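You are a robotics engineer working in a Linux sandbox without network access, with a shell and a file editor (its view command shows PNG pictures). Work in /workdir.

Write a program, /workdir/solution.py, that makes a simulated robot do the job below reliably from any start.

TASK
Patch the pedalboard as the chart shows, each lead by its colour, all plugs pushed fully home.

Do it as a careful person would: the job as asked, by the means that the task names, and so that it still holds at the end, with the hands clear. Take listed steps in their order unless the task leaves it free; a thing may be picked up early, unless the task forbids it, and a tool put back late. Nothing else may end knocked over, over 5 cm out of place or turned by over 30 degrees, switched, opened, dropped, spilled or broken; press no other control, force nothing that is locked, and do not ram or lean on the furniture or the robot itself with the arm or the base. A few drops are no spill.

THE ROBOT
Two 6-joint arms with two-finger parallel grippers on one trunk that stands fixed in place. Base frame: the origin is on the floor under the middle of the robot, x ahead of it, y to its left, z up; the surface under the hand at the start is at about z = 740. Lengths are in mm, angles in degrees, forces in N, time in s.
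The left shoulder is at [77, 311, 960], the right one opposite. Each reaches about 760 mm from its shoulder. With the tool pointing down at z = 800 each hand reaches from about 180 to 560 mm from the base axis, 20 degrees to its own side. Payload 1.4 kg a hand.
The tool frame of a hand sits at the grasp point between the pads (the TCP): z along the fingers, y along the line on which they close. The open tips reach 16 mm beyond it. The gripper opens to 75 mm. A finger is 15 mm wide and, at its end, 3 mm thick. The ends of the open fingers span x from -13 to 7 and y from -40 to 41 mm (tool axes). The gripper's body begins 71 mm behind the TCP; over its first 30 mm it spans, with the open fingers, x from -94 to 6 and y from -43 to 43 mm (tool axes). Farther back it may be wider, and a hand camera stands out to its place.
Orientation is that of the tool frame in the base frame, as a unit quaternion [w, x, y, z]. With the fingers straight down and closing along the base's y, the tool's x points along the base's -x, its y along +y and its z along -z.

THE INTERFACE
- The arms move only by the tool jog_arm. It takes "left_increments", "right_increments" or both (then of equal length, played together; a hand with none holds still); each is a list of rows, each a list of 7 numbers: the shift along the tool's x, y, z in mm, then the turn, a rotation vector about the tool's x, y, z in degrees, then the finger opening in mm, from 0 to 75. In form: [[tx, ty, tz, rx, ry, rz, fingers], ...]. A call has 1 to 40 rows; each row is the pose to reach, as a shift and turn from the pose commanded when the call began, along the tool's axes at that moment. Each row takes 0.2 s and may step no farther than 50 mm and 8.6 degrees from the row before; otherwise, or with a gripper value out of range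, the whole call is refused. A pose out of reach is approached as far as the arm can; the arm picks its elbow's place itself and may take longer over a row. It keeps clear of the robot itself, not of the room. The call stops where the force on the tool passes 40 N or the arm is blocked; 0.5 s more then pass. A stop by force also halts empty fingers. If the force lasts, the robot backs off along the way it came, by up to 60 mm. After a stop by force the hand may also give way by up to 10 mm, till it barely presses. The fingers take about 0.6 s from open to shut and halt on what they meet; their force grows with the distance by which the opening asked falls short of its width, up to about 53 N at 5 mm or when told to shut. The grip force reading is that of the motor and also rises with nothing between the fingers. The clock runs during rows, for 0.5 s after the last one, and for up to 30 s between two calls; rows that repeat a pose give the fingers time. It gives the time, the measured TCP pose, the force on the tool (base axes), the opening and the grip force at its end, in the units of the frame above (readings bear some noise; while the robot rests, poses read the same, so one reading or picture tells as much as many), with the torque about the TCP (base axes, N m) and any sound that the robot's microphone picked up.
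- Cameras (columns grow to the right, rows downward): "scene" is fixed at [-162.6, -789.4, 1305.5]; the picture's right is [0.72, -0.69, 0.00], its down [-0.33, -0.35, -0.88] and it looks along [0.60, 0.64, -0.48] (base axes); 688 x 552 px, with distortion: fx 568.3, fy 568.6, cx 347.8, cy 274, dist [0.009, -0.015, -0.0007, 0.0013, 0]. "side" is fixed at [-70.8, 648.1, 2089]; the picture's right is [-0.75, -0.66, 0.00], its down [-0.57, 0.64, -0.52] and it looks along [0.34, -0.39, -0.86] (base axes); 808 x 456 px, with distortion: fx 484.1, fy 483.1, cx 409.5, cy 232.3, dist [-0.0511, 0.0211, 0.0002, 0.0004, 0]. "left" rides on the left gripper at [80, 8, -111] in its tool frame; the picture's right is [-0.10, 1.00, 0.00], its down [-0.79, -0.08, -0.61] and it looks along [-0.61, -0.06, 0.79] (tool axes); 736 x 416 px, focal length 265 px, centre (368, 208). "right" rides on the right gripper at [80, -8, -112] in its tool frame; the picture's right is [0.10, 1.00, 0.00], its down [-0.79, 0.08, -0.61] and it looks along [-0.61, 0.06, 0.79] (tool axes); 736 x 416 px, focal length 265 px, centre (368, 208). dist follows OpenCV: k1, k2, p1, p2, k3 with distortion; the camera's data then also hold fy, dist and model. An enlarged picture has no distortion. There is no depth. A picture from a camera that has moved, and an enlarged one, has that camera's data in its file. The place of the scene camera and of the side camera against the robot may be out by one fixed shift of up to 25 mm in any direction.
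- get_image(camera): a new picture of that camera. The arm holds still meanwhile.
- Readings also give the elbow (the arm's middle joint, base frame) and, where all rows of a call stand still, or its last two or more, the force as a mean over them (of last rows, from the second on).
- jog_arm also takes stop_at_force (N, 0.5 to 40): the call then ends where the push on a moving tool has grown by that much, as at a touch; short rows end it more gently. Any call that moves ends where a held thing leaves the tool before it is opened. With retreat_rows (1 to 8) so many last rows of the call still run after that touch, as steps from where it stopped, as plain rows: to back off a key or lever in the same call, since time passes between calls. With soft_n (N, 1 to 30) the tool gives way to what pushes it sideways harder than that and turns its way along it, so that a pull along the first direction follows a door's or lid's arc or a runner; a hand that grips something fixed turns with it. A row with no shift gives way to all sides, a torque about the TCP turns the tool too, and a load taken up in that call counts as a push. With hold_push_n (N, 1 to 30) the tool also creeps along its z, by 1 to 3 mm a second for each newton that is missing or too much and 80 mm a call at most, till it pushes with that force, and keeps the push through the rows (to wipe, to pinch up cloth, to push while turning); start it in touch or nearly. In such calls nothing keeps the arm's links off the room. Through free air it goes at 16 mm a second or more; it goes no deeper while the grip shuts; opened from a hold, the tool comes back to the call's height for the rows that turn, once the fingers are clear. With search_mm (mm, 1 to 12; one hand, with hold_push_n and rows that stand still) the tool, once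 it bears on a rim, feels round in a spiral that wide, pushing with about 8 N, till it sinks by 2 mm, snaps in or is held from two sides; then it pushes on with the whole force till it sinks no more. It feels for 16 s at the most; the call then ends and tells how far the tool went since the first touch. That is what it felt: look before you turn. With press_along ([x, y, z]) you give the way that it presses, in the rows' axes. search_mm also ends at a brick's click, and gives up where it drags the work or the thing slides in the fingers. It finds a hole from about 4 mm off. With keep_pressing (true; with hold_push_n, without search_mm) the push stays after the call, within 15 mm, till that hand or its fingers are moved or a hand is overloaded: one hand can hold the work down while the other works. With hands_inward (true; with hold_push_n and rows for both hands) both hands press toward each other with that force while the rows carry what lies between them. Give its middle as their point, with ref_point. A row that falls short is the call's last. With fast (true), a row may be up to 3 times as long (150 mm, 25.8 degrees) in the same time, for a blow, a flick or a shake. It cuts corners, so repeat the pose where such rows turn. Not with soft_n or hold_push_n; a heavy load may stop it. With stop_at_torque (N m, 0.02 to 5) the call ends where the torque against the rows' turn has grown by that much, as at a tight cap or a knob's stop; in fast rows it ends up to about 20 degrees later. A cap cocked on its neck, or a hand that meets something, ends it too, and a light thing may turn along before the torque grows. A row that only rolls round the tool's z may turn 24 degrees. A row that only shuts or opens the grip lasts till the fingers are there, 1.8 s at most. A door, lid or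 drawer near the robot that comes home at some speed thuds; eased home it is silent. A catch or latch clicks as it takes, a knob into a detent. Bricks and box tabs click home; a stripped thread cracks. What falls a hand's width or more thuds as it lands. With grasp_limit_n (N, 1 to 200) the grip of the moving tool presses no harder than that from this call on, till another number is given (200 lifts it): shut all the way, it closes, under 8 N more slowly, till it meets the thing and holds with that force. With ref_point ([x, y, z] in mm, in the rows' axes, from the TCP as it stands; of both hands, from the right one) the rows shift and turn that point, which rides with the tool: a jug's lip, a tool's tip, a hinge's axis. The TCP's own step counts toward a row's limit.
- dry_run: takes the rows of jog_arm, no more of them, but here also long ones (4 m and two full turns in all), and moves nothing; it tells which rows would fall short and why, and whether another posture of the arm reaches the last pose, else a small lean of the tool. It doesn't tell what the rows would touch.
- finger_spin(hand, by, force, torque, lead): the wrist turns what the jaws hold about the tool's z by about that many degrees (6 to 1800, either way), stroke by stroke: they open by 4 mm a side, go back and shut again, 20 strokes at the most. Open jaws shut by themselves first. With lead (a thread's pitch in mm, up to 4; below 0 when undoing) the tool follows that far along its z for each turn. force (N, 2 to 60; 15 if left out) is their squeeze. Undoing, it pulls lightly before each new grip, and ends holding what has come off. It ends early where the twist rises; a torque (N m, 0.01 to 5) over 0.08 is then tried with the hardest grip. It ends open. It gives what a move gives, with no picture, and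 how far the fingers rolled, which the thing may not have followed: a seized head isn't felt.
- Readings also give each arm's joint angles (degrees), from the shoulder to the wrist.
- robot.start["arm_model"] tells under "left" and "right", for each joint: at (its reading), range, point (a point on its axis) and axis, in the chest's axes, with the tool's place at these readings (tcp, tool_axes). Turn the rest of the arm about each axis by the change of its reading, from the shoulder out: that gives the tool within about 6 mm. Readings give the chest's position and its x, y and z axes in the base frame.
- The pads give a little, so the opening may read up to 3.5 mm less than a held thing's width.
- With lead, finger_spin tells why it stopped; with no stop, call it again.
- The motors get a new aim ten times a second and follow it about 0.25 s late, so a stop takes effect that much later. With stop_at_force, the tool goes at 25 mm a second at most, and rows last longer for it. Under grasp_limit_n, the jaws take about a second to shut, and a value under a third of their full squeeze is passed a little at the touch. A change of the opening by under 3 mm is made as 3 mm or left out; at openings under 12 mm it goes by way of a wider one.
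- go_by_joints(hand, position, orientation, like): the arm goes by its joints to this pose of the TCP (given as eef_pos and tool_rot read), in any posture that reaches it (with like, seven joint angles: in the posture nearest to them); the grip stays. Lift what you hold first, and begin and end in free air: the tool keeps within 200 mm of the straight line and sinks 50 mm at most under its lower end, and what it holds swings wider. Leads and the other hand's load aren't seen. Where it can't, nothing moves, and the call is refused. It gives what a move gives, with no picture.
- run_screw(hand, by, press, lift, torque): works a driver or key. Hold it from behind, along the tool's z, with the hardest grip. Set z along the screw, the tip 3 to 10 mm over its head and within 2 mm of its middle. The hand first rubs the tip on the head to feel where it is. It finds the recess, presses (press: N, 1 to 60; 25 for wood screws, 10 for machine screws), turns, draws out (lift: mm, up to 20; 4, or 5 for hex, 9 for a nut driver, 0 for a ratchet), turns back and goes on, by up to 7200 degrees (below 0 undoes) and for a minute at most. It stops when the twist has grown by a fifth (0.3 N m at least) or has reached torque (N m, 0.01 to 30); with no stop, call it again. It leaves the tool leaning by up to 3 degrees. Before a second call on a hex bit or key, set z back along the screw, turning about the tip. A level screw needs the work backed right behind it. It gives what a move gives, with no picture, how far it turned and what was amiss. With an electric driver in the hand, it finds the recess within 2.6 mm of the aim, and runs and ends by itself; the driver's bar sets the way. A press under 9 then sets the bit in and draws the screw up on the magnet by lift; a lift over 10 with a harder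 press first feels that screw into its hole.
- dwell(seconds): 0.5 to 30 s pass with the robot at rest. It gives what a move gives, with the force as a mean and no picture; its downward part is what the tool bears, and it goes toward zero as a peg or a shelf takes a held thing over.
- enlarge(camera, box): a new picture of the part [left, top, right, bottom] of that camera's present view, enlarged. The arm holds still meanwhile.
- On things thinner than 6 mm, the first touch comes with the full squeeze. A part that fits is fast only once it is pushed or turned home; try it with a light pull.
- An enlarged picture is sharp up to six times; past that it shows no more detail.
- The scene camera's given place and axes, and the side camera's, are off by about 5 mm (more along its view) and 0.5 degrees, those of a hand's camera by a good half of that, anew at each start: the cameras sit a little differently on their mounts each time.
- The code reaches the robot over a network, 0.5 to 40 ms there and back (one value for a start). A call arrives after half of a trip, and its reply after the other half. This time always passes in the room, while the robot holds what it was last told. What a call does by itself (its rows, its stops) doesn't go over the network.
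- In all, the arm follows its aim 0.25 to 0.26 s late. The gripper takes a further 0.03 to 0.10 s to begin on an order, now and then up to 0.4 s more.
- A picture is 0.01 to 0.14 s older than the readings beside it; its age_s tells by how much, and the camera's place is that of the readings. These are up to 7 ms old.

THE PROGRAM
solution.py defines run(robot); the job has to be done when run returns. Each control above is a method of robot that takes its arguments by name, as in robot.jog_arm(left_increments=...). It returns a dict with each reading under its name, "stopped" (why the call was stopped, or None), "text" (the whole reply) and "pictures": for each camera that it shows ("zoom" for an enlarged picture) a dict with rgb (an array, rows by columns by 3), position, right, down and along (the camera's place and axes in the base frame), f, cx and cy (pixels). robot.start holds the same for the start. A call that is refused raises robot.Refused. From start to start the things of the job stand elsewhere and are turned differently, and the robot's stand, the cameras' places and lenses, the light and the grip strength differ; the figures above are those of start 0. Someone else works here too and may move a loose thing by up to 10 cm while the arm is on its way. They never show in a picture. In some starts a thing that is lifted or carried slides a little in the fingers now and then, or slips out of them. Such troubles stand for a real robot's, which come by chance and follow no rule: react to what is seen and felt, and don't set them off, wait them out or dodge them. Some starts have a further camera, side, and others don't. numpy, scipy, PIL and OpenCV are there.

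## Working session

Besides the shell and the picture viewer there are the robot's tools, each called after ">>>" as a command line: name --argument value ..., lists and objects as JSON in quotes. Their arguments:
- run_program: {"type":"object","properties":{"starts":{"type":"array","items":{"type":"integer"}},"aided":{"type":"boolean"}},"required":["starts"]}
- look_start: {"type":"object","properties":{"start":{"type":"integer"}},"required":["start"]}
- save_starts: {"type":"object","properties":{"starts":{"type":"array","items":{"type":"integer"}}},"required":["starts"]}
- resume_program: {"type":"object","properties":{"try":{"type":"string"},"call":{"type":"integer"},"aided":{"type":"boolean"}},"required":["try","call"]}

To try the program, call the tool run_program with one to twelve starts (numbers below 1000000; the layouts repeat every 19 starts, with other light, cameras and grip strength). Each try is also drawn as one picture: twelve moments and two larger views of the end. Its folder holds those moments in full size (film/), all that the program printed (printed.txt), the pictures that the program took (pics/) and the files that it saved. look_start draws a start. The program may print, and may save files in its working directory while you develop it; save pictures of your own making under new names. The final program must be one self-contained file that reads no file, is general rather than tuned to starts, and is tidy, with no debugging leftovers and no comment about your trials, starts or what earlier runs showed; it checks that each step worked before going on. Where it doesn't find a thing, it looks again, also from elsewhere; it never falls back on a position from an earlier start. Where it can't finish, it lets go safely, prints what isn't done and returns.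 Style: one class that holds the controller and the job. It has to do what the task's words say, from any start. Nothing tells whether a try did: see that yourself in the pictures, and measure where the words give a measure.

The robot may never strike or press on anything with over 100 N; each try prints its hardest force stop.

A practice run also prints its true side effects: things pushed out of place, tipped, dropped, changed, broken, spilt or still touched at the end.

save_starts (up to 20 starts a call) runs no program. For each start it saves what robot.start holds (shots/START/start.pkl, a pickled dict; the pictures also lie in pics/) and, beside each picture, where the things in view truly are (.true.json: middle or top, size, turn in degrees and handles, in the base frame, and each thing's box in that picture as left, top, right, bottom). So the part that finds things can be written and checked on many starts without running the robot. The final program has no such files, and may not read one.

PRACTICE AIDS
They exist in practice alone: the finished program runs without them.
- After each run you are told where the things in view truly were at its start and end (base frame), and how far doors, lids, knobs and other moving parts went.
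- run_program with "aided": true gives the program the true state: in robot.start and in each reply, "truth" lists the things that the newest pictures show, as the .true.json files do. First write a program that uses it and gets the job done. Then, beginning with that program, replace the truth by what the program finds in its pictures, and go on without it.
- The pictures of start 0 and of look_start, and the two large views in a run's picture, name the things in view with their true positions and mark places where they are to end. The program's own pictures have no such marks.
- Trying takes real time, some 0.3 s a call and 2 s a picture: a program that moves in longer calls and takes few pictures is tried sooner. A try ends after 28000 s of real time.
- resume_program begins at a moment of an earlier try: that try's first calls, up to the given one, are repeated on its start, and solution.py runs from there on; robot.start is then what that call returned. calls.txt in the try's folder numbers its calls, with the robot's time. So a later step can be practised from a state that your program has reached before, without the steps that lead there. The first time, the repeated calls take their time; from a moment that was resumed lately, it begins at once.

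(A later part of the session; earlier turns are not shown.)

View /workdir/tmp/v.jpg

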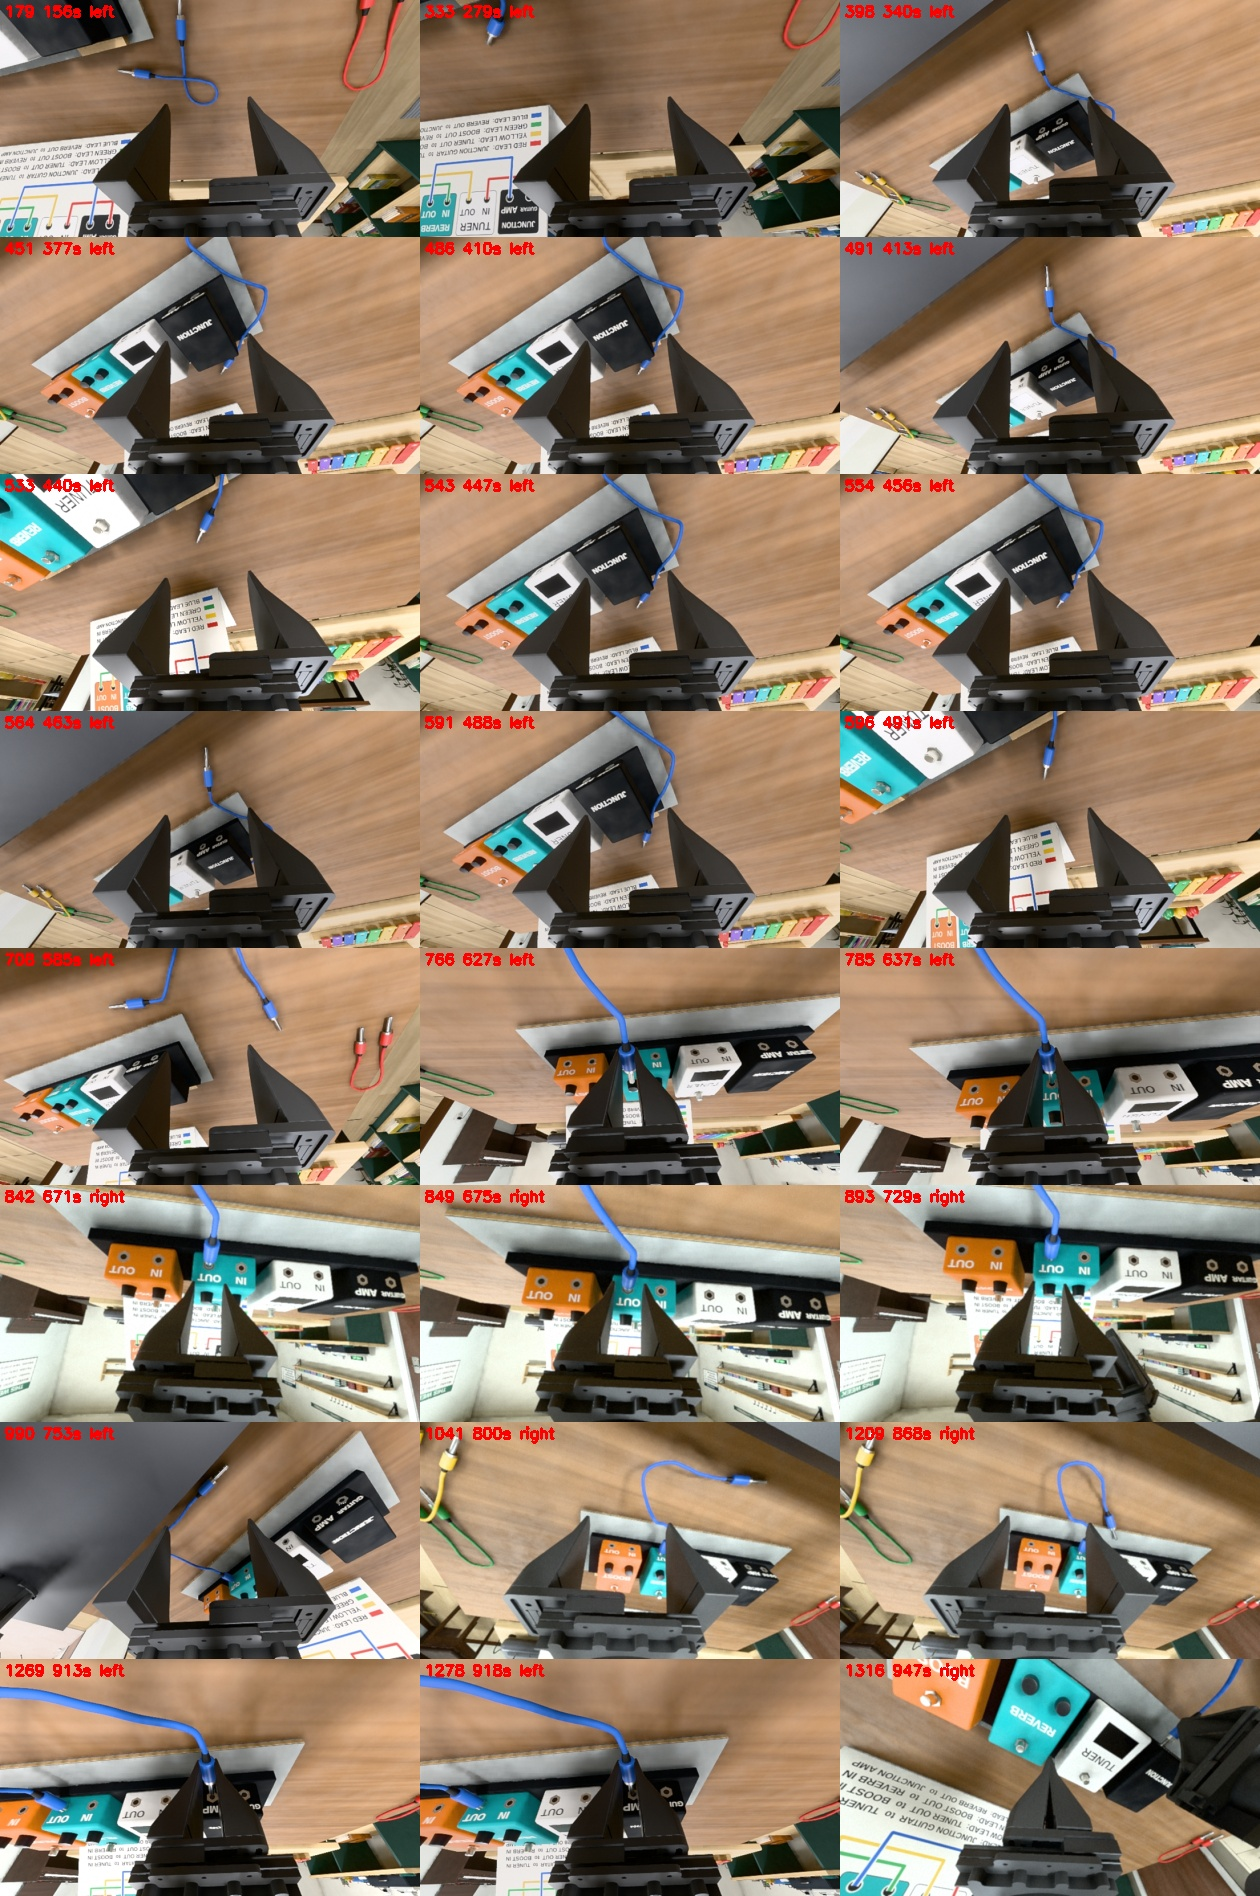

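```bash
cd /workdir && sed -n 1000,1345p solution.py
```

```text
            if bend:
                middle = self.within_reach(arm, (over[0] + over[1]) / 2, 2 * bend)
                poses.insert(1, (middle, tool_axes(self.bearing(arm, middle), 20)))
            path = self.through(arm, poses)
            if path is not None:
                return path
        return self.arc(arm, place, axes)

    def arc(self, arm, place, axes):
        """Joint readings that raise the arm at its shoulder, swing it over a pose and lower it; or None."""
        ends = [arm.q, self.joints_for(arm, place, axes, -1.0)]
        raised = [next((q - [0, lift, 0, 0, 0, 0] for lift in range(0, 40, 2)
                        if forward(arm, q - [0, lift, 0, 0, 0, 0])[0][2] > TABLE + 190), q) for q in ends]
        path = list(np.linspace(*raised, 12)) + [ends[1]]
        return path if self.rehearse((arm, self.orders_for(arm, path))) else None

    def travel(self, arm, place, axes):
        path = self.route(arm, place, axes)
        return path is not None and self.follow(arm, path, 35)

    def can_get_to(self, arm, place, axes):
        """Lets an arm take its turn, and tells whether it has a way to a pose."""
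        return self.route(self.take_turn(arm.hand), place, axes) is not None

    @staticmethod
    def within_reach(arm, place, step):
        """A place moved by up to step toward the distance from the shoulder at which the arm is freest."""
        out = (place - arm.points[0]) * [1, 1, 0]
        return place + unit(out) * np.clip(330 - np.linalg.norm(out), -step, step)

    def take_turn(self, hand):
        """Parks the other arm at its side, and returns this one."""
        for other in self.arms.values():
            if other.hand != hand and not other.parked:
                self.park(other)
        return self.arms[hand]

    def park(self, arm):
        pose = np.array([290, SIDE[arm.hand] * 490, 970]), tool_axes(SIDE[arm.hand] * 20, 12)
        arm.parked = any(self.travel(arm, *pose) for _ in range(2)) or self.go_by_joints(arm, inverse(arm, *pose))

    # ------------------------------------------------------------ room to work

    def on_board(self, points):
        origin, axes = self.board_frame()
        return (points - origin) @ axes

    def from_board(self, points):
        origin, axes = self.board_frame()
        return origin + np.asarray(points, float) @ axes.T

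    def inward(self):
        """The way into the jacks."""
        return toward(self.state[-1])

    def headroom(self, points, margin):
        """How far the lowest of these points is above the board, the plugs in it and the chart."""
        local = self.on_board(points)[:, None]
        blocks = np.array(BLOCKS + [(-100, JACKS[jack, 1] - 7, -54, JACKS[jack, 1] + 7, 55) for jack in self.plugged])
        over = ((local[..., :2] > blocks[:, :2] - margin) & (local[..., :2] < blocks[:, 2:4] + margin)).all(2)
        return min(np.where(over, local[..., 2] - blocks[:, 4], 99).min(), (2 * (FAR - points[:, 0]) + local[:, 0, 2]).min())

    def hand_fits(self, arm, place, axes, opening):
        """Whether the hand can come down to a pose without meeting the board or the table."""
        fingers = np.vstack([(FINGER_SKIN + [0, opening / 2, 0]) * [1, side, 1] for side in (-1, 1)])
        camera = place + axes @ arm.eye - 22 * UP
        return (self.headroom(place + fingers @ axes.T, 1) > -5 and self.headroom(place + PALM @ axes.T, 10) > 10
                and self.headroom(camera[None], 28) > 6 and camera[2] > TABLE + 12)

    def clutter(self, points, colours):
        """The share of these points on the table that have one of these leads lying there."""
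        cells = np.clip((points[..., :2] - CORNER) / CELL + 0.5, 0, np.array(GROUND.shape[:2]) - 1).astype(int)
        return sum(self.lying[colour][cells[..., 0], cells[..., 1]].mean() for colour in colours)

    def crowding(self, points, colour):
        """How much these points on the table are in the way of the other leads, lying loose or looped between their jacks."""
        x, y, _ = self.on_board(points).T
        loops = [JACKS[list(jacks), 1] for jacks in self.chart.values() if all(jack in self.plugged for jack in jacks)]
        return (self.clutter(points, set(TINTS) - {colour})
                + 0.1 * sum(((x > -245) & (y > ends.min() - 25) & (y < ends.max() + 25)).mean() for ends in loops))

    def in_the_open(self, place, way):
        """Whether a plug lying there is clear of the board and of the robot's stand."""
        ground = self.footprint(place - RADIUS * UP, way, range(-30, 51, 8), (0, 8, 16))
        return place[0] > 240 and self.headroom(ground, 2) >= 0

    @staticmethod
    def footprint(place, way, along, aside):
        """A grid of points beside and along a lying plug."""
        side = np.cross(UP, way)
        return np.array([place + s * way + sign * t * side for s in along for t in aside for sign in (-1, 1)])

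    # ------------------------------------------------------------ finding things

    def find_board(self, arm):
        """Looks for the board from above, as if it had never been seen."""
        self.grip(arm, 75)
        return any(self.travel(arm, [x, SIDE[arm.hand] * y, 950], tool_axes(0, 15)) and self.spot_board(arm, self.look(arm))
                   for x, y in ((420, 100), (390, -20), (420, 230), (330, 100)))

    def calibrate(self, arm):
        """Learns the camera's place on its mount, and the arm's offsets from views of the board."""
        side, centred, sighted = SIDE[arm.hand], False, 0
        self.grip(arm, 75)
        for x, y, z, yaw, lean in ((-100, 60, 210, 0, 15), (-170, 210, 140, -5, 5), (-140, 210, 135, -40, 25),
                                   (-140, 60, 135, 20, 28), (-190, 280, 150, 40, 5), (-150, 120, 170, -20, 20)):
            if centred and sighted >= 4:
                break
            place = self.from_board([x, side * y, z])
            axes = tool_axes(side * yaw, lean)
            place = next((spot for spot in (self.within_reach(arm, place, step) for step in (0, 30, 60, 100, 140))
                          if self.joints_for(arm, spot, axes, 3) is not None), None)
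            if place is not None and self.travel(arm, place, axes):
                centred = centred or self.centre_camera(arm)
                sighted += self.sight_board(arm, self.look(arm)) is not None
        return sighted >= 2

    def chart_readings(self, arm):
        """Looks over the board at the chart from one place after another, and yields the wiring wherever it is made out."""
        self.grip(arm, 75)
        chart = self.from_board([310, 0, 160])
        for aside, z, lean in ((0, 1000, 60), (90, 1040, 55), (-60, 1060, 50)):
            place = np.array([430, SIDE[arm.hand] * np.clip(SIDE[arm.hand] * chart[1] + aside, 0, 300), z])
            if self.travel(arm, place, tool_axes(heading(chart - place), lean)):
                view = self.look_at(arm, chart, 380)
                closer = (self.look_at(arm, view.place + 400 * rays(view, row.middle), np.linalg.norm(row.span) * 400 / view.f)
                          for row in islice(pedal_rows(view), 3))
                yield from islice(filter(None, map(wiring, chain(closer, [view]))), 1)

    def read_chart(self):
        """Reads the chart until two readings agree; a single one will do if no other is to be had. Tells whether it was read."""
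        readings = []
        for reading in chain.from_iterable(self.chart_readings(self.take_turn(hand)) for hand in HANDS[::-1]):
            if reading in readings:
                readings = [reading]
                break
            readings.append(reading)
        self.chart = readings[0] if len(readings) == 1 else {}
        return bool(self.chart)

    def survey(self, spot):
        """Looks down on a spot of the table with the nearer hand, and maps the leads there."""
        arm = self.nearer_arm(spot)
        self.take_turn(arm.hand)
        self.grip(arm, 75)
        for step, lean in product((0, 25, 50, 90, 130, 180, 240), (0, 10)):
            place = self.within_reach(arm, np.r_[spot[:2], TABLE + 160], step)
            axes = tool_axes(0.6 * self.bearing(arm, place), lean)
            if self.joints_for(arm, place, axes, 3) is not None and self.travel(arm, place, axes):
                break
        view = self.look(arm)
        maps, at = colour_maps(view), project(view, GROUND)
        local = self.on_board(GROUND)
        seen = (inside(view, at) & (sample(self.own_fingers(arm, view), at) == 0)
                & (np.linalg.norm(GROUND - view.place, axis=-1) < 480) & ((local[..., 0] < -56) | (np.abs(local[..., 1]) > 230)))
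        for colour, lying in self.lying.items():
            lying[seen] = sample(maps[colour], at)[seen]
        return arm, view, maps

    def nearer_arm(self, spot):
        """The arm at work if it reaches a spot with ease, else the nearer one."""
        return min(self.arms.values(), key=lambda arm: max(np.linalg.norm((spot - arm.points[0])[:2]), 430) + 20 * arm.parked)

    def loose_plugs(self, view, maps, colour):
        """The plugs of a colour that a survey shows lying about."""
        seated = [project(view, self.from_board(plug_in_jack(jack, colour, self.plugged[jack]).place))
                  for jack in self.chart[colour] if jack in self.plugged]
        return [plug for plug in find_plugs(view, maps, colour) if plug.place[0] > 150
                and all(np.linalg.norm(project(view, plug.place) - pixel) > 14 for pixel in seated)]

    def seems_seated(self, plug):
        """Whether a plug stands like its lead's other one, which is in a jack."""
        return len(self.open_jacks(plug.colour)) < 2 and plug.place[2] > TABLE + 32 and plug.way @ self.inward() > 0.9

    def locate(self, colour, count):
        """Searches the table for the loose plugs of a colour, beginning where that lead was last seen."""
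        side = np.sign(JACKS[list(self.chart[colour]), 1].sum())
        stations = [self.from_board([x, y * side, 0]) for x, y in
                    ((-90, 450), (-190, 450), (30, 450), (-170, 230), (-170, 0), (-170, -230), (-130, -450), (30, -450))]
        spots = list(self.last_seen.get(colour, []))
        spots += sorted(stations, key=lambda spot: np.linalg.norm(spot - spots[0])) if spots else stations
        found, over, visited, spare = [], set(), [], 3
        while spots and len(found) < count and spare and len(visited) < 16:
            visited.append(spots.pop(0))
            arm, view, maps = self.survey(visited[-1])
            spare -= bool(found)
            cable = GROUND[cv2.erode(self.lying[colour], np.ones((2, 2), np.uint8)) > 0.6]
            unseen = np.linalg.norm(cable[:, None] - np.array(visited), axis=-1).min(1)
            if len(cable) > 8 and unseen.max() > 70 and len(visited) % 4:
                spots.insert(0, cable[unseen.argmax()])
            for plug in self.loose_plugs(view, maps, colour):
                if len(found) < count and all(np.linalg.norm(plug.place - other.place) > 22 or other.view is view for other in found):
                    seen = self.examine(arm, plug, 6)
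                    if seen is None:
                        if np.linalg.norm(plug.place - np.array(visited), axis=1).min() > 40:
                            spots.insert(0, plug.place)
                    elif all(np.linalg.norm(seen.place - other.place) > 12 for other in found) and not self.seems_seated(seen):
                        seen.view = view
                        found.append(seen)
            if found:
                ground = on_level(view, np.moveaxis(np.indices(view.rgb.shape[:2])[::-1], 0, -1), TABLE)
                near = np.linalg.norm(ground - found[0].place, axis=-1) < 200
                over |= {other for other in TINTS if other != colour and lies_under(maps[colour] * near, maps[other] * near)}
        if found:
            self.last_seen[colour] = [np.mean([plug.place for plug in found], 0)]
        return found, over

    def examine(self, arm, plug, doubt):
        """Looks closely at a loose plug that lies within doubt mm of where it was thought to be; or None.

        The result also tells whether another lead lies across its barrel (covered) or its pin (pinned).
        """
        view = self.look_at(arm, plug.place, 60 + 2 * doubt)
        maps = colour_maps(view)
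        slopes = np.clip(slope_of(plug.way) + np.array([-12, 0, 12]), -80, 80)
        found = [other for other in find_plugs(view, maps, plug.colour, plug.place[2], slopes)
                 if np.linalg.norm(other.place - plug.place) < doubt + 10]
        if not found:
            return None
        found = min(found, key=lambda other: np.linalg.norm(other.place - plug.place))
        others, sight = (other_leads(maps, plug.colour) > 0.6).astype(np.uint8), found.place - view.place
        hidden = self.own_fingers(arm, view, 0.5) | cv2.dilate(others, np.ones((5, 5), np.uint8))
        spread = [8, 8, 1.5 + 6e4 / (sight @ sight), 10, 10]
        best = best_fit((fit_plug(view, moved(found, np.r_[sight * rise / sight[2], 0, 0]), spread, hidden=hidden)
                         for rise in (0, 6, -6, 12, 19, 27, 36)), 0.75)
        axis = project(view, best.place + np.arange(REAR, TIP)[:, None] * best.way)
        crossed = sample(others, axis[None])[0] > 0
        best.covered, best.pinned = crossed[:24].sum() > 2, crossed.sum() > 2
        return best if best.share > 0.4 else None

    # ------------------------------------------------------------ plugs in the hand

    @staticmethod
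    def grasp_pose(plug, sense, lean):
        """The tool's pose that holds a barrel with the pin away from the camera (sense 1) or toward it (-1)."""
        axes = tool_axes(heading(sense * plug.way), lean + slope_of(sense * plug.way))
        hold = np.array([0.08 * lean - 0.5, 0, 9.4 + 0.07 * lean])
        return plug.place - (4.5 if sense > 0 else 0.0) * plug.way - axes @ hold, axes

    def can_grasp(self, arm, plug, sense, lean, margin=3.0):
        place, axes = self.grasp_pose(plug, sense, lean)
        return (all(self.joints_for(arm, place + rise * UP, axes, margin) is not None for rise in (0, 55))
                and self.hand_fits(arm, place, axes, 30))

    def grasp_cost(self, arm, plug, sense, lean):
        """Grows with the cables where the fingers will close, and with what went wrong with this grasp before."""
        lanes = self.footprint(plug.place, plug.way, range(-14, 9, 2), range(9, 22, 2))
        return (60 * self.clutter(lanes, set(TINTS) - {plug.colour}) + 10 * plug.covered + 2 * self.tried_near(plug.colour, plug.place)
                + 4 * self.setbacks[plug.colour, arm.hand, sense, lean, round(heading(plug.way) / 30)])

    def tried_near(self, colour, place):
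        """How often that lead has been reached for at this place."""
        return sum(np.linalg.norm(place - other) < 22 for other in self.reached_for[colour])

    def pick(self, arm, plug, sense, lean):
        """Takes a loose plug by its barrel and lifts it a little; tells whether it is in the hand."""
        self.setbacks[plug.colour, arm.hand, sense, lean, round(heading(plug.way) / 30)] += 1
        self.reached_for[plug.colour].append(plug.place)
        place, axes = self.grasp_pose(plug, sense, lean)
        self.grip(arm, 50)
        if not self.travel(arm, place + 55 * UP, axes):
            return False
        pinned = plug.pinned
        for height, doubt in ((24, 26), (3, 8)):
            plug = self.examine(arm, plug, doubt)
            if plug is None or not self.can_grasp(arm, plug, sense, lean, -1.0):
                return False
            place, axes = self.grasp_pose(plug, sense, lean)
            arm.opening, pinned = 30.0, pinned or plug.pinned
            if not self.move(arm, place + (height + 1) * UP, axes, pace=10):
                return False
            self.settle(arm, place + height * UP, axes, 1.2, plug.way, tries=3)
        if self.straddles(arm, plug):
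            self.reached_for[plug.colour].append(plug.place)
            self.release(arm, arm.opening)
            return False
        again = self.examine(arm, plug, 4)
        plug = again if again and again.share > 0.6 else plug
        self.settle(arm, *self.grasp_pose(plug, sense, lean), 0.9, plug.way, tries=2, learn=False)
        place, axes = self.pose(arm)
        self.grip(arm, 0)
        arm.held = Record(colour=plug.colour, place=(plug.place - place) @ axes * [1, 0, 1],
                          way=unit(plug.way @ axes * [1, 0, 1]), up=UP @ axes, sense=sense, origin=plug)
        if pinned and self.holds(arm) and self.hand_fits(arm, place + 8 * UP - 50 * plug.way, axes, 14):
            self.carry(arm, [(place + 8 * UP - 50 * plug.way, axes)], 8)
        if self.holds(arm) and self.carry(arm, [(self.pose(arm)[0] + 30 * UP, axes)], 8):
            return True
        self.release(arm, 34)
        return False

    def straddles(self, arm, plug):
        """Whether another lead runs in between the open fingers and not out again in front of them, so that they would trap it."""
        view, half = self.in_tool(arm, self.look_at(arm, plug.place + 15 * UP, 110)), self.width(arm) / 2
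        corners = [(6, -half - 6, -40), (6, -half - 1.5, 14), (6, half + 1.5, 14), (6, half + 6, -40)]
        rim = project(view, np.vstack([np.linspace(a, b, 40) for a, b in zip(corners, corners[1:])]))
        crossed = (sample(other_leads(colour_maps(view), plug.colour), rim[None])[0] > 0.6) & inside(view, rim)
        crossings = np.diff(np.r_[0, np.convolve(crossed, np.ones(3)) > 0]) > 0
        return crossed.sum() > 2 and crossings.sum() % 2 == 1

    def holds(self, arm):
        return arm.held is not None and 11 < self.width(arm) < 15.5

    def check_hold(self, arm, view):
        """Measures in a view how a plug held by its rear sits in the fingers; tells whether it was made out."""
        view = self.in_tool(arm, view)
        starts = sorted(product((0, 5, -5, 10, -10, 15), (0, 9, -9, 18, -18)), key=lambda start: abs(start[0]) + 0.7 * abs(start[1]))
        best = best_fit((fit_plug(view, moved(arm.held, np.r_[slide * arm.held.way, 0, tilt]), [2, 0.7, 2, 1, 8], sides=False)
                         for slide, tilt in starts), 0.72)
        if best.share > 0.5:
            arm.held = best
        return best.share > 0.5

    @staticmethod
    def pose_holding(held, place, way):
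        """The tool's pose that gives a held plug this place and way."""
        ahead, mine = held.sense * way, held.sense * held.way
        aside, across = unit(np.cross(UP, ahead)), unit(np.array([0, 1, 0]) - mine * mine[1])
        axes = np.array([ahead, aside, np.cross(ahead, aside)]).T @ np.array([mine, across, np.cross(mine, across)])
        return place - axes @ held.place, axes

    def nearest_holding(self, arm, place, way):
        """Like pose_holding, but the plug turns less and tilts where the wrist cannot do it; or None."""
        axes = self.pose_holding(arm.held, place, way)[1]
        twist = wrap(yaw_of(axes) - self.bearing(arm, place))
        for less, tilt in sorted(product(np.arange(0, 1, 0.12), (0, 10, 20, 30)), key=lambda pair: 100 * pair[0] + pair[1]):
            eased = turn(-less * twist * UP) @ axes @ turn([0, -tilt, 0])
            if self.joints_for(arm, place - eased @ arm.held.place, eased, 3) is not None:
                return place - eased @ arm.held.place, eased
        return None

    def held_plug(self, arm):
        place, axes = self.pose(arm)
        return Record(colour=arm.held.colour, place=place + axes @ arm.held.place, way=axes @ arm.held.way, up=UP)

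    def carry(self, arm, poses, pace=15):
        """Moves the held plug through these poses of the tool; tells whether it got there."""
        return self.tow(arm, poses, pace) and self.holds(arm)

    def release(self, arm, opening):
        """Opens the fingers and lifts them off the plug."""
        self.grip(arm, opening)
        arm.held = None
        any(self.move(arm, self.within_reach(arm, self.pose(arm)[0] + 50 * UP, step), pace=10) for step in (0, 10, 25))

    def raise_plug(self, arm):
        """Lifts the held plug to a height at which it clears the board."""
```

```bash
cd /workdir && sed -n 1345,1640p solution.py
```

```text
        """Lifts the held plug to a height at which it clears the board."""
        here = self.held_plug(arm)
        pose = self.nearest_holding(arm, np.r_[here.place[:2], TABLE + 100], here.way)
        return pose is not None and self.carry(arm, [pose])

    def set_down(self, arm):
        """Puts the held plug where a hand can take it to its jack, or else wherever it can."""
        colour, origin = arm.held.colour, arm.held.origin
        self.last_seen[colour] = [self.held_plug(arm).place, origin.place]
        if self.holds(arm):
            self.raise_plug(arm)
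            for place, way in islice(chain(self.staging_spots(arm), [(origin.place, origin.way)]), 6):
                poses = [self.pose_holding(arm.held, place + rise * UP, way) for rise in (70, 5)]
                if not self.holds(arm) or self.carry(arm, poses):
                    break
            self.last_seen[colour].insert(0, self.held_plug(arm).place)
        self.release(arm, 40)

    # ------------------------------------------------------------ laying leads ready

    def restage(self, plugs, jacks):
        """Moves a lead so that its plugs can be taken from behind; tells whether there was a way to try."""
        options = []
        for plug, arm, sense, lean in product(plugs, self.arms.values(), (-1, 1), (20, 30, 10, 40, 0, -12)):
            if plug.free and self.can_grasp(arm, plug, sense, lean):
                others = [other.place for other in plugs if other is not plug]
                curl = np.sign(np.cross(plug.way, others[0] - plug.place)[2]) if others else SIDE[arm.hand]
                cost = (self.grasp_cost(arm, plug, sense, lean) + abs(lean - 22) / 15 + 1.5 * (curl != SIDE[arm.hand])
                        + np.linalg.norm((plug.place - arm.points[0])[:2]) / 150)
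                options.append((cost, arm, plug, sense, lean, curl))
        for arm, plug, sense, lean, curl in cheapest(options):
            if self.can_get_to(arm, *self.grasp_pose(plug, sense, lean)):
                self.setbacks[plug.colour] += 1
                if self.pick(arm, plug, sense, lean) and not (len(jacks) == 2 and self.lay_lead(arm, curl)):
                    self.set_down(arm)
                return True
        return False

    def lay_lead(self, arm, curl):
        """Lifts the whole lead and lays it across in front of the board, where its own bend turns both pins to the board.

        Curl is 1 if the cable bends round to the left of the held plug, and -1 if to the right. Tells whether it was laid.
        """
        colour, side, options = arm.held.colour, SIDE[arm.hand], []
        for x, y, slant in product(range(240, 441, 25), range(0, 571, 30), (-30, -15, 0, 15)):
            touch = np.array([x, self.state[-3] + side * y, TABLE + RADIUS])
            way = toward(curl * (slant - 90))
            end = touch + 340 * way
            ends = np.vstack([self.footprint(end, way, range(-20, 51, 10), (0, 12, 24)),
                              self.footprint(touch, way, range(0, 131, 10), (0, 15, 30))])
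            if min(end[0], x) < 235 or max(abs(touch[1]), abs(end[1])) > 620 or self.headroom(ends - RADIUS * UP, 8) < 0:
                continue
            outer = max(side * self.on_board(np.array([touch, end]))[:, 1])
            cost = (100 * self.crowding(ends, colour) + abs(outer - 360) / 60 + abs(slant + 10) / 20
                    + 40 * self.crowding(self.footprint(touch, way, range(130, 320, 10), (0, 20, 40)), colour)
                    + max(0, 340 - x) / 40 + max(0, 280 - end[0]) / 25)
            options.append((cost, touch, way))
        for touch, way in cheapest(options)[:60]:
            poses = self.laying_path(arm, touch, way)
            if poses:
                if not self.carry(arm, poses, 18):
                    break
                self.lying[colour][:] = 0
                self.last_seen[colour] = [touch + 210 * way, touch + 60 * way, touch + 340 * way]
                self.release(arm, 40)
                return True
        return False

    def hoisting_path(self, arm, touch, way):
        """Poses, or None for those out of reach, that raise the lead till its other plug hangs over a spot, 95 mm behind this one."""
        start, poses = self.held_plug(arm), []
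        for rise in (120, 220, 300):
            spots = (start.place + (touch - start.place) * share * [1, 1, 0] + rise * UP for share in np.arange(0, 1.1, 0.2))
            poses.append(next(filter(None, (self.nearest_holding(arm, spot, start.way) for spot in spots)), None))
        return poses + [self.nearest_holding(arm, touch + 95 * way + 348 * UP, way)]

    def laying_path(self, arm, touch, way):
        """Poses that hoist the lead, touch its other plug down, and lay the cable along a way."""
        top = self.nearest_holding(arm, touch + 95 * way + 348 * UP, way)
        if top is None:
            return None
        poses = self.hoisting_path(arm, touch, unit((top[1] @ arm.held.way) * [1, 1, 0]))
        poses += [self.nearest_holding(arm, touch + out * way + rise * UP, way)
                  for out, rise in ((190, 300), (270, 235), (325, 160), (355, 83), (355, 28))]
        if any(pose is None for pose in poses):
            return None
        last = unit((poses[-1][1] @ arm.held.way) * [1, 1, 0])
        poses.append(self.pose_holding(arm.held, touch + 340 * way + 5 * UP, last))
        fits = last @ way > 0.6 and self.hand_fits(arm, *poses[-1], 40) and self.through(arm, poses) is not None
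        return poses if fits else None

    def trail_lead(self, arm, jack, other):
        """Keeps a lead's other plug from being pushed under a patched lead when the held one is taken to its jack.

        The lead is hoisted, and lowered toward the jack so that the other plug lands in the open and trails behind.
        """
        colour, goal, options = arm.held.colour, self.from_board(JACKS[jack] + [-25 - TIP, 0, 55]), []
        if np.linalg.norm((other.place - goal)[:2]) > 220 or not self.crowding(np.linspace(other.place, goal, 8), colour):
            return
        for side, yaw in product((-1, 1), range(65, 126, 15)):
            out = toward(self.state[-1] + side * yaw)
            touch = np.r_[goal[:2], TABLE + RADIUS] + 300 * out
            if self.in_the_open(touch - 60 * out, out) and touch[0] > 250:
                cost = 100 * self.crowding(self.footprint(touch, out, range(-110, 11, 10), (0, 15, 30)), colour) + abs(yaw - 95) / 15
                options.append((cost + 2 * (side * (JACKS[sum(self.chart[colour]) - jack, 1] - JACKS[jack, 1]) < 0), touch))
        for touch, in cheapest(options):
            poses, top = self.hoisting_path(arm, touch, self.inward()), touch + 95 * self.inward()
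            poses += [self.nearest_holding(arm, np.r_[(top + share * (goal - top))[:2], TABLE + height], self.inward())
                      for share, height in ((0.35, 305), (0.65, 240), (0.88, 165), (1, 102))]
            if all(poses) and self.through(arm, poses):
                self.carry(arm, poses, 18)
                self.last_seen[colour] = [touch + 0.2 * (goal - touch)]
                return

    def open_jacks(self, colour):
        return [jack for jack in self.chart[colour] if jack not in self.plugged]

    def anchor(self, colour):
        """Where a lead's cable leaves its plug in a jack, or would do so midway between its jacks; in the board's frame."""
        jacks = [jack for jack in self.chart[colour] if jack in self.plugged] or list(self.chart[colour])
        return JACKS[jacks].mean(0) + [BOOT - COLLAR, 0, 0]

    def resting_spots(self, colour):
        """Places and ways, the best first, in which the loose plug of a lead can wait in the open."""
        anchor, options = self.anchor(colour), []
        for x, y, side, yaw in product(range(-130, 91, 20), range(90, 241, 30), (-1, 1), range(10, 161, 20)):
            place, way = self.from_board([anchor[0] + x, anchor[1] + side * y, RADIUS]), toward(self.state[-1] + side * yaw)
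            if np.hypot(x, y) < 235 and self.in_the_open(place, way):
                cost = (80 * self.crowding(self.footprint(place, way, range(-30, 51, 8), (0, 8, 16)), colour) + max(0, x + 20) / 40
                        + abs(yaw - 0.25 * y) / 15 + abs(y - 170) / 60 + max(0, 275 - place[0]) / 15 + 2 * self.tried_near(colour, place))
                options.append((cost, place, way))
        return cheapest(options)

    def staging_spots(self, arm):
        """The resting spots that the held plug can be put in; first those from which it can be plugged in, even if it springs round."""
        colour, spots = arm.held.colour, []
        for place, way in self.resting_spots(colour):
            pose = self.pose_holding(arm.held, place, way)
            if len(spots) < 50 and self.hand_fits(arm, *pose, 40) and self.joints_for(arm, *pose, 2) is not None:
                spots.append((place, way))
        for springs, (place, way) in product(((0, -18, 18), (0, -8, 8), (0,), ()), spots):
            sprung = (Record(colour=colour, place=place, way=turn(spring * UP) @ way, free=True, covered=False) for spring in springs)
            if all(self.plan_plugging([plug], self.open_jacks(colour)) for plug in sprung):
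                yield place, way

    def cable_grasp(self, colour, plugs):
        """Looks for where a hand can take a lead by its cable, close behind a loose plug if one shows.

        Returns the arm, the place, the tool's axes and about how much cable lies between there and the plug; or None.
        """
        anchor, options = self.from_board(self.anchor(colour)), []
        known = [plug.place for plug in plugs] or GROUND[self.lying[colour] > 0.5]
        arm, view, maps = self.survey(np.median(known, 0) if len(known) else anchor - 70 * self.inward())
        ends = self.loose_plugs(view, maps, colour)
        raised = [anchor, on_level(view, project(view, anchor), TABLE)] if len(self.open_jacks(colour)) < 2 else []
        for place, way in stretches(GROUND[self.lying[colour] > 0.5]):
            if (place[0] < 225 or any(np.linalg.norm(place - end.place) < 34 for end in ends)
                    or any(np.linalg.norm((place - point)[:2]) < 70 for point in raised)):
                continue
            loose = min((np.linalg.norm(end.place - place) + 60 * (1 - unit(end.place - place) @ end.way) for end in ends),
                        default=max(40, 290 - np.linalg.norm(place - anchor)))
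            cost = (60 * self.clutter(self.footprint(place, way, range(-10, 11, 2), range(9, 20, 2)), TINTS)
                    + 60 * self.clutter(self.footprint(place, way, range(-10, 11, 2), range(0, 9, 2)), set(TINTS) - {colour})
                    + loose / 20 + 3 * self.tried_near(colour, place) + max(0, 250 - place[0]) / 15
                    + bool(raised) * max(0, 150 - np.linalg.norm(place - anchor)) / 8)
            for arm, sense, skew, lean in product(self.arms.values(), (-1, 1), (0, -35, 35), (12, 30, -8)):
                axes = tool_axes(heading(sense * way) + skew, lean)
                options.append((cost + abs(lean - 12) / 20 + abs(skew) / 20 + abs(wrap(yaw_of(axes) - self.bearing(arm, place))) / 60
                                + np.linalg.norm(((place + anchor) / 2 - arm.points[0])[:2]) / 60, arm, place, axes, loose))
        for arm, place, axes, loose in cheapest(options):
            tool = place - 2 * UP - axes @ [6, 0, 16]
            if (self.hand_fits(arm, tool, axes, 30) and all(self.joints_for(arm, tool + rise * UP, axes, 5) is not None for rise in (0, 60))
                    and self.can_get_to(arm, tool, axes)):
                return arm, place, axes, loose
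        return None

    def tug(self, colour, plugs):
        """Takes a lead by its cable and lays its loose end in the open; tells whether there was a way to try."""
        grasp = self.cable_grasp(colour, plugs)
        if grasp is None:
            return False
        arm, place, axes, loose = grasp
        self.reached_for[colour].append(place)
        self.grip(arm, 34)
        tips = 2 * UP + axes @ [6, 0, 16]
        for rise, doubt in ((60, 45), (20, 18)):
            if not self.travel(arm, place - tips + rise * UP, axes):
                return True
            view, near = self.look_at(arm, place, 110), GROUND[np.linalg.norm(GROUND - place, axis=-1) < doubt]
            cable = near[sample(colour_maps(view)[colour], project(view, near)[None])[0] > 0.6]
            options = [(np.linalg.norm(middle - place) + 20 * abs(way @ axes[:, 1]), middle) for middle, way in stretches(cable)
                       if abs(way @ axes[:, 1]) < 0.8 and self.hand_fits(arm, middle - tips, axes, 30)]
            if not options:
                return True
            place, = cheapest(options)[0]
        self.follow(arm, self.line(arm, place - tips, axes, 8) or [arm.q], 8, learn=False)
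        self.grip(arm, 0)
        if 1.5 < self.width(arm) < 6:
            self.drag(arm, colour, place, loose)
        self.release(arm, 40)
        return True

    def drag(self, arm, colour, start, loose):
        """Lifts a cable that is held about loose mm from its plug, which draws that in, and lowers it toward a resting spot."""
        anchor, (tool, axes) = self.from_board(self.anchor(colour)), self.pose(arm)
        tied = len(self.open_jacks(colour)) < 2
        leash = max(np.linalg.norm(start - anchor), 270 - 1.3 * loose) if tied else 500
        lift = min(loose + 70, leash)
        for spot, _ in self.resting_spots(colour)[::4]:
            out = unit((spot - anchor) * [1, 1, 0])
            points = [start + 0.7 * lift * UP, (anchor - 45 * self.inward() + 15 * out if tied else start) + lift * UP,
                      spot + 30 * out + (lift - 20) * UP, spot - min(loose, 60) * out + 15 * UP]
            points = [anchor + unit(point - anchor) * min(np.linalg.norm(point - anchor), leash) for point in points]
            yaws = [self.bearing(arm, point) + share * wrap(yaw_of(axes) - self.bearing(arm, start))
                    for point, share in zip(points, (0.9, 0.8, 0.7, 0.7))]
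            poses = [(point + tool - start, turn((yaw - yaw_of(axes)) * UP) @ axes) for point, yaw in zip(points, yaws)]
            if np.linalg.norm(spot - start) > 70 and self.hand_fits(arm, *poses[-1], 40) and self.through(arm, poses):
                slack = np.r_[(anchor - 50 * self.inward() + 45 * out)[:2], TABLE + 60] if tied else start + 15 * UP
                any(self.tow(arm, way, 10) for way in (poses, [(slack + tool - start, poses[1][1])], [(tool + 15 * UP, axes)]))
                self.lying[colour][:] = 0
                self.last_seen[colour] = [(spot + anchor) / 2 - 40 * self.inward(), start]
                return

    # ------------------------------------------------------------ the jacks

    def before_jack(self, held, jack, gap, rise=0.0):
        """The tool's pose with the pin's tip that far in front of a jack."""
        return self.pose_holding(held, self.from_board(JACKS[jack] + [-gap - TIP, 0, rise]), self.inward())

    def plan_plugging(self, plugs, jacks):
        """Arms, plugs, leans and jacks for plugging in at once, the best first."""
        options = []
        for plug, arm, lean in product(plugs, self.arms.values(), (24, 18, 30, 37, 14)):
            if not (plug.free and self.can_grasp(arm, plug, 1, lean)):
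                continue
            place, axes = self.grasp_pose(plug, 1, lean)
            held = Record(place=(plug.place - place) @ axes, way=plug.way @ axes, sense=1)
            others = [other.place for other in plugs if other is not plug]
            for jack in jacks:
                poses = [self.before_jack(held, jack, gap, rise) for gap, rise in ((20, 55), (12, 0), (-DEPTH - 12, 0))]
                if any(self.joints_for(arm, *pose, 2.5) is None for pose in poses):
                    continue
                cost = (self.grasp_cost(arm, plug, 1, lean) + abs(lean - 25) / 8 + 3 * (lean < 16)
                        + max(np.linalg.norm((poses[1][0] - arm.points[0])[:2]), 400) / 60)
                cost += 4 * (SIDE[arm.hand] * JACKS[jack, 1] < -75)
                if others:
                    curl = np.sign(np.cross(plug.way, others[0] - plug.place)[2])
                    cost += 6 * (curl * (JACKS[sum(jacks) - jack, 1] - JACKS[jack, 1]) < 0)
                    boot = self.from_board([JACKS[jack, 0] + BOOT - COLLAR, JACKS[jack, 1], RADIUS])
                    away, way = np.linalg.norm(others[0] - boot), unit(others[0] - boot)
                    left = boot + min(away, 270) * way
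                    cost += (40 * self.crowding(self.footprint(left, way, range(-40, 41, 10), (0, 20)), plug.colour)
                             + 3 * (not self.in_the_open(left, way)) - min(away, 330) / 40)
                options.append((cost, arm, plug, lean, jack))
        return cheapest(options)

    def tip_offset(self, arm, jack):
        """Where the pin's tip is, from the mouth of a jack, in the board's axes."""
        plug = self.held_plug(arm)
        return self.on_board(plug.place + TIP * plug.way) - JACKS[jack]

    def bring(self, arm, jack):
        """Carries the held plug to a point above and before its jack, and sees how the board and the plug stand."""
        return (self.raise_plug(arm) and self.carry(arm, [self.before_jack(arm.held, jack, 25, 55)]) and self.resight_board(arm)
                and self.check_hold(arm, self.look_at(arm, self.held_plug(arm).place, 90)))

    def aim(self, arm, jack):
        """Brings the pin's tip to the mouth of a jack, looking at both on the way."""
        if self.tip_offset(arm, jack)[2] > 20 and not self.carry(arm, [self.before_jack(arm.held, jack, 20, 45)], 10):
            return False
        for gap, tolerance in ((12, 1.5), (4, 0.8), (4, 0.5), (4, 0.5)):
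            tip, goal = arm.held.place + TIP * arm.held.way, self.before_jack(arm.held, jack, gap)
            if np.linalg.norm(self.tip_offset(arm, jack) + [gap, 0, 0]) > 6 and not self.carry(arm, [goal], 10):
                return False
            self.settle(arm, *goal, tolerance, self.inward(), tip)
            if not (self.holds(arm) and self.resight_board(arm)):
                return False
            view = self.look_at(arm, self.held_plug(arm).place + 25 * self.inward(), 110)
            if not self.check_hold(arm, view):
                return False
            self.sight_board(arm, view)
            offset = self.tip_offset(arm, jack)
            if gap < 5 and np.linalg.norm(offset[1:]) < 0.9:
                break
        return np.linalg.norm(offset[1:]) < 3

    def push(self, arm, newtons):
        """Presses the held plug lightly along the jacks, wherever it has got to."""
        order = self.pressing(arm, arm.held.place, newtons * self.inward(), 1.5 * self.inward() * np.sign(newtons))
        return self.sweep((arm, self.shaken(arm, order, 1.2, 0.7)))

    def insert(self, arm, jack):
        """Slides the aimed plug in as far as the jack's catch; tells whether it is well inside."""
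        for depth in (-1, 2, 6):
            goal = self.joints_for(arm, *self.before_jack(arm.held, jack, -depth), -2.0)
            if goal is None or not self.follow(arm, [goal], 8):
```

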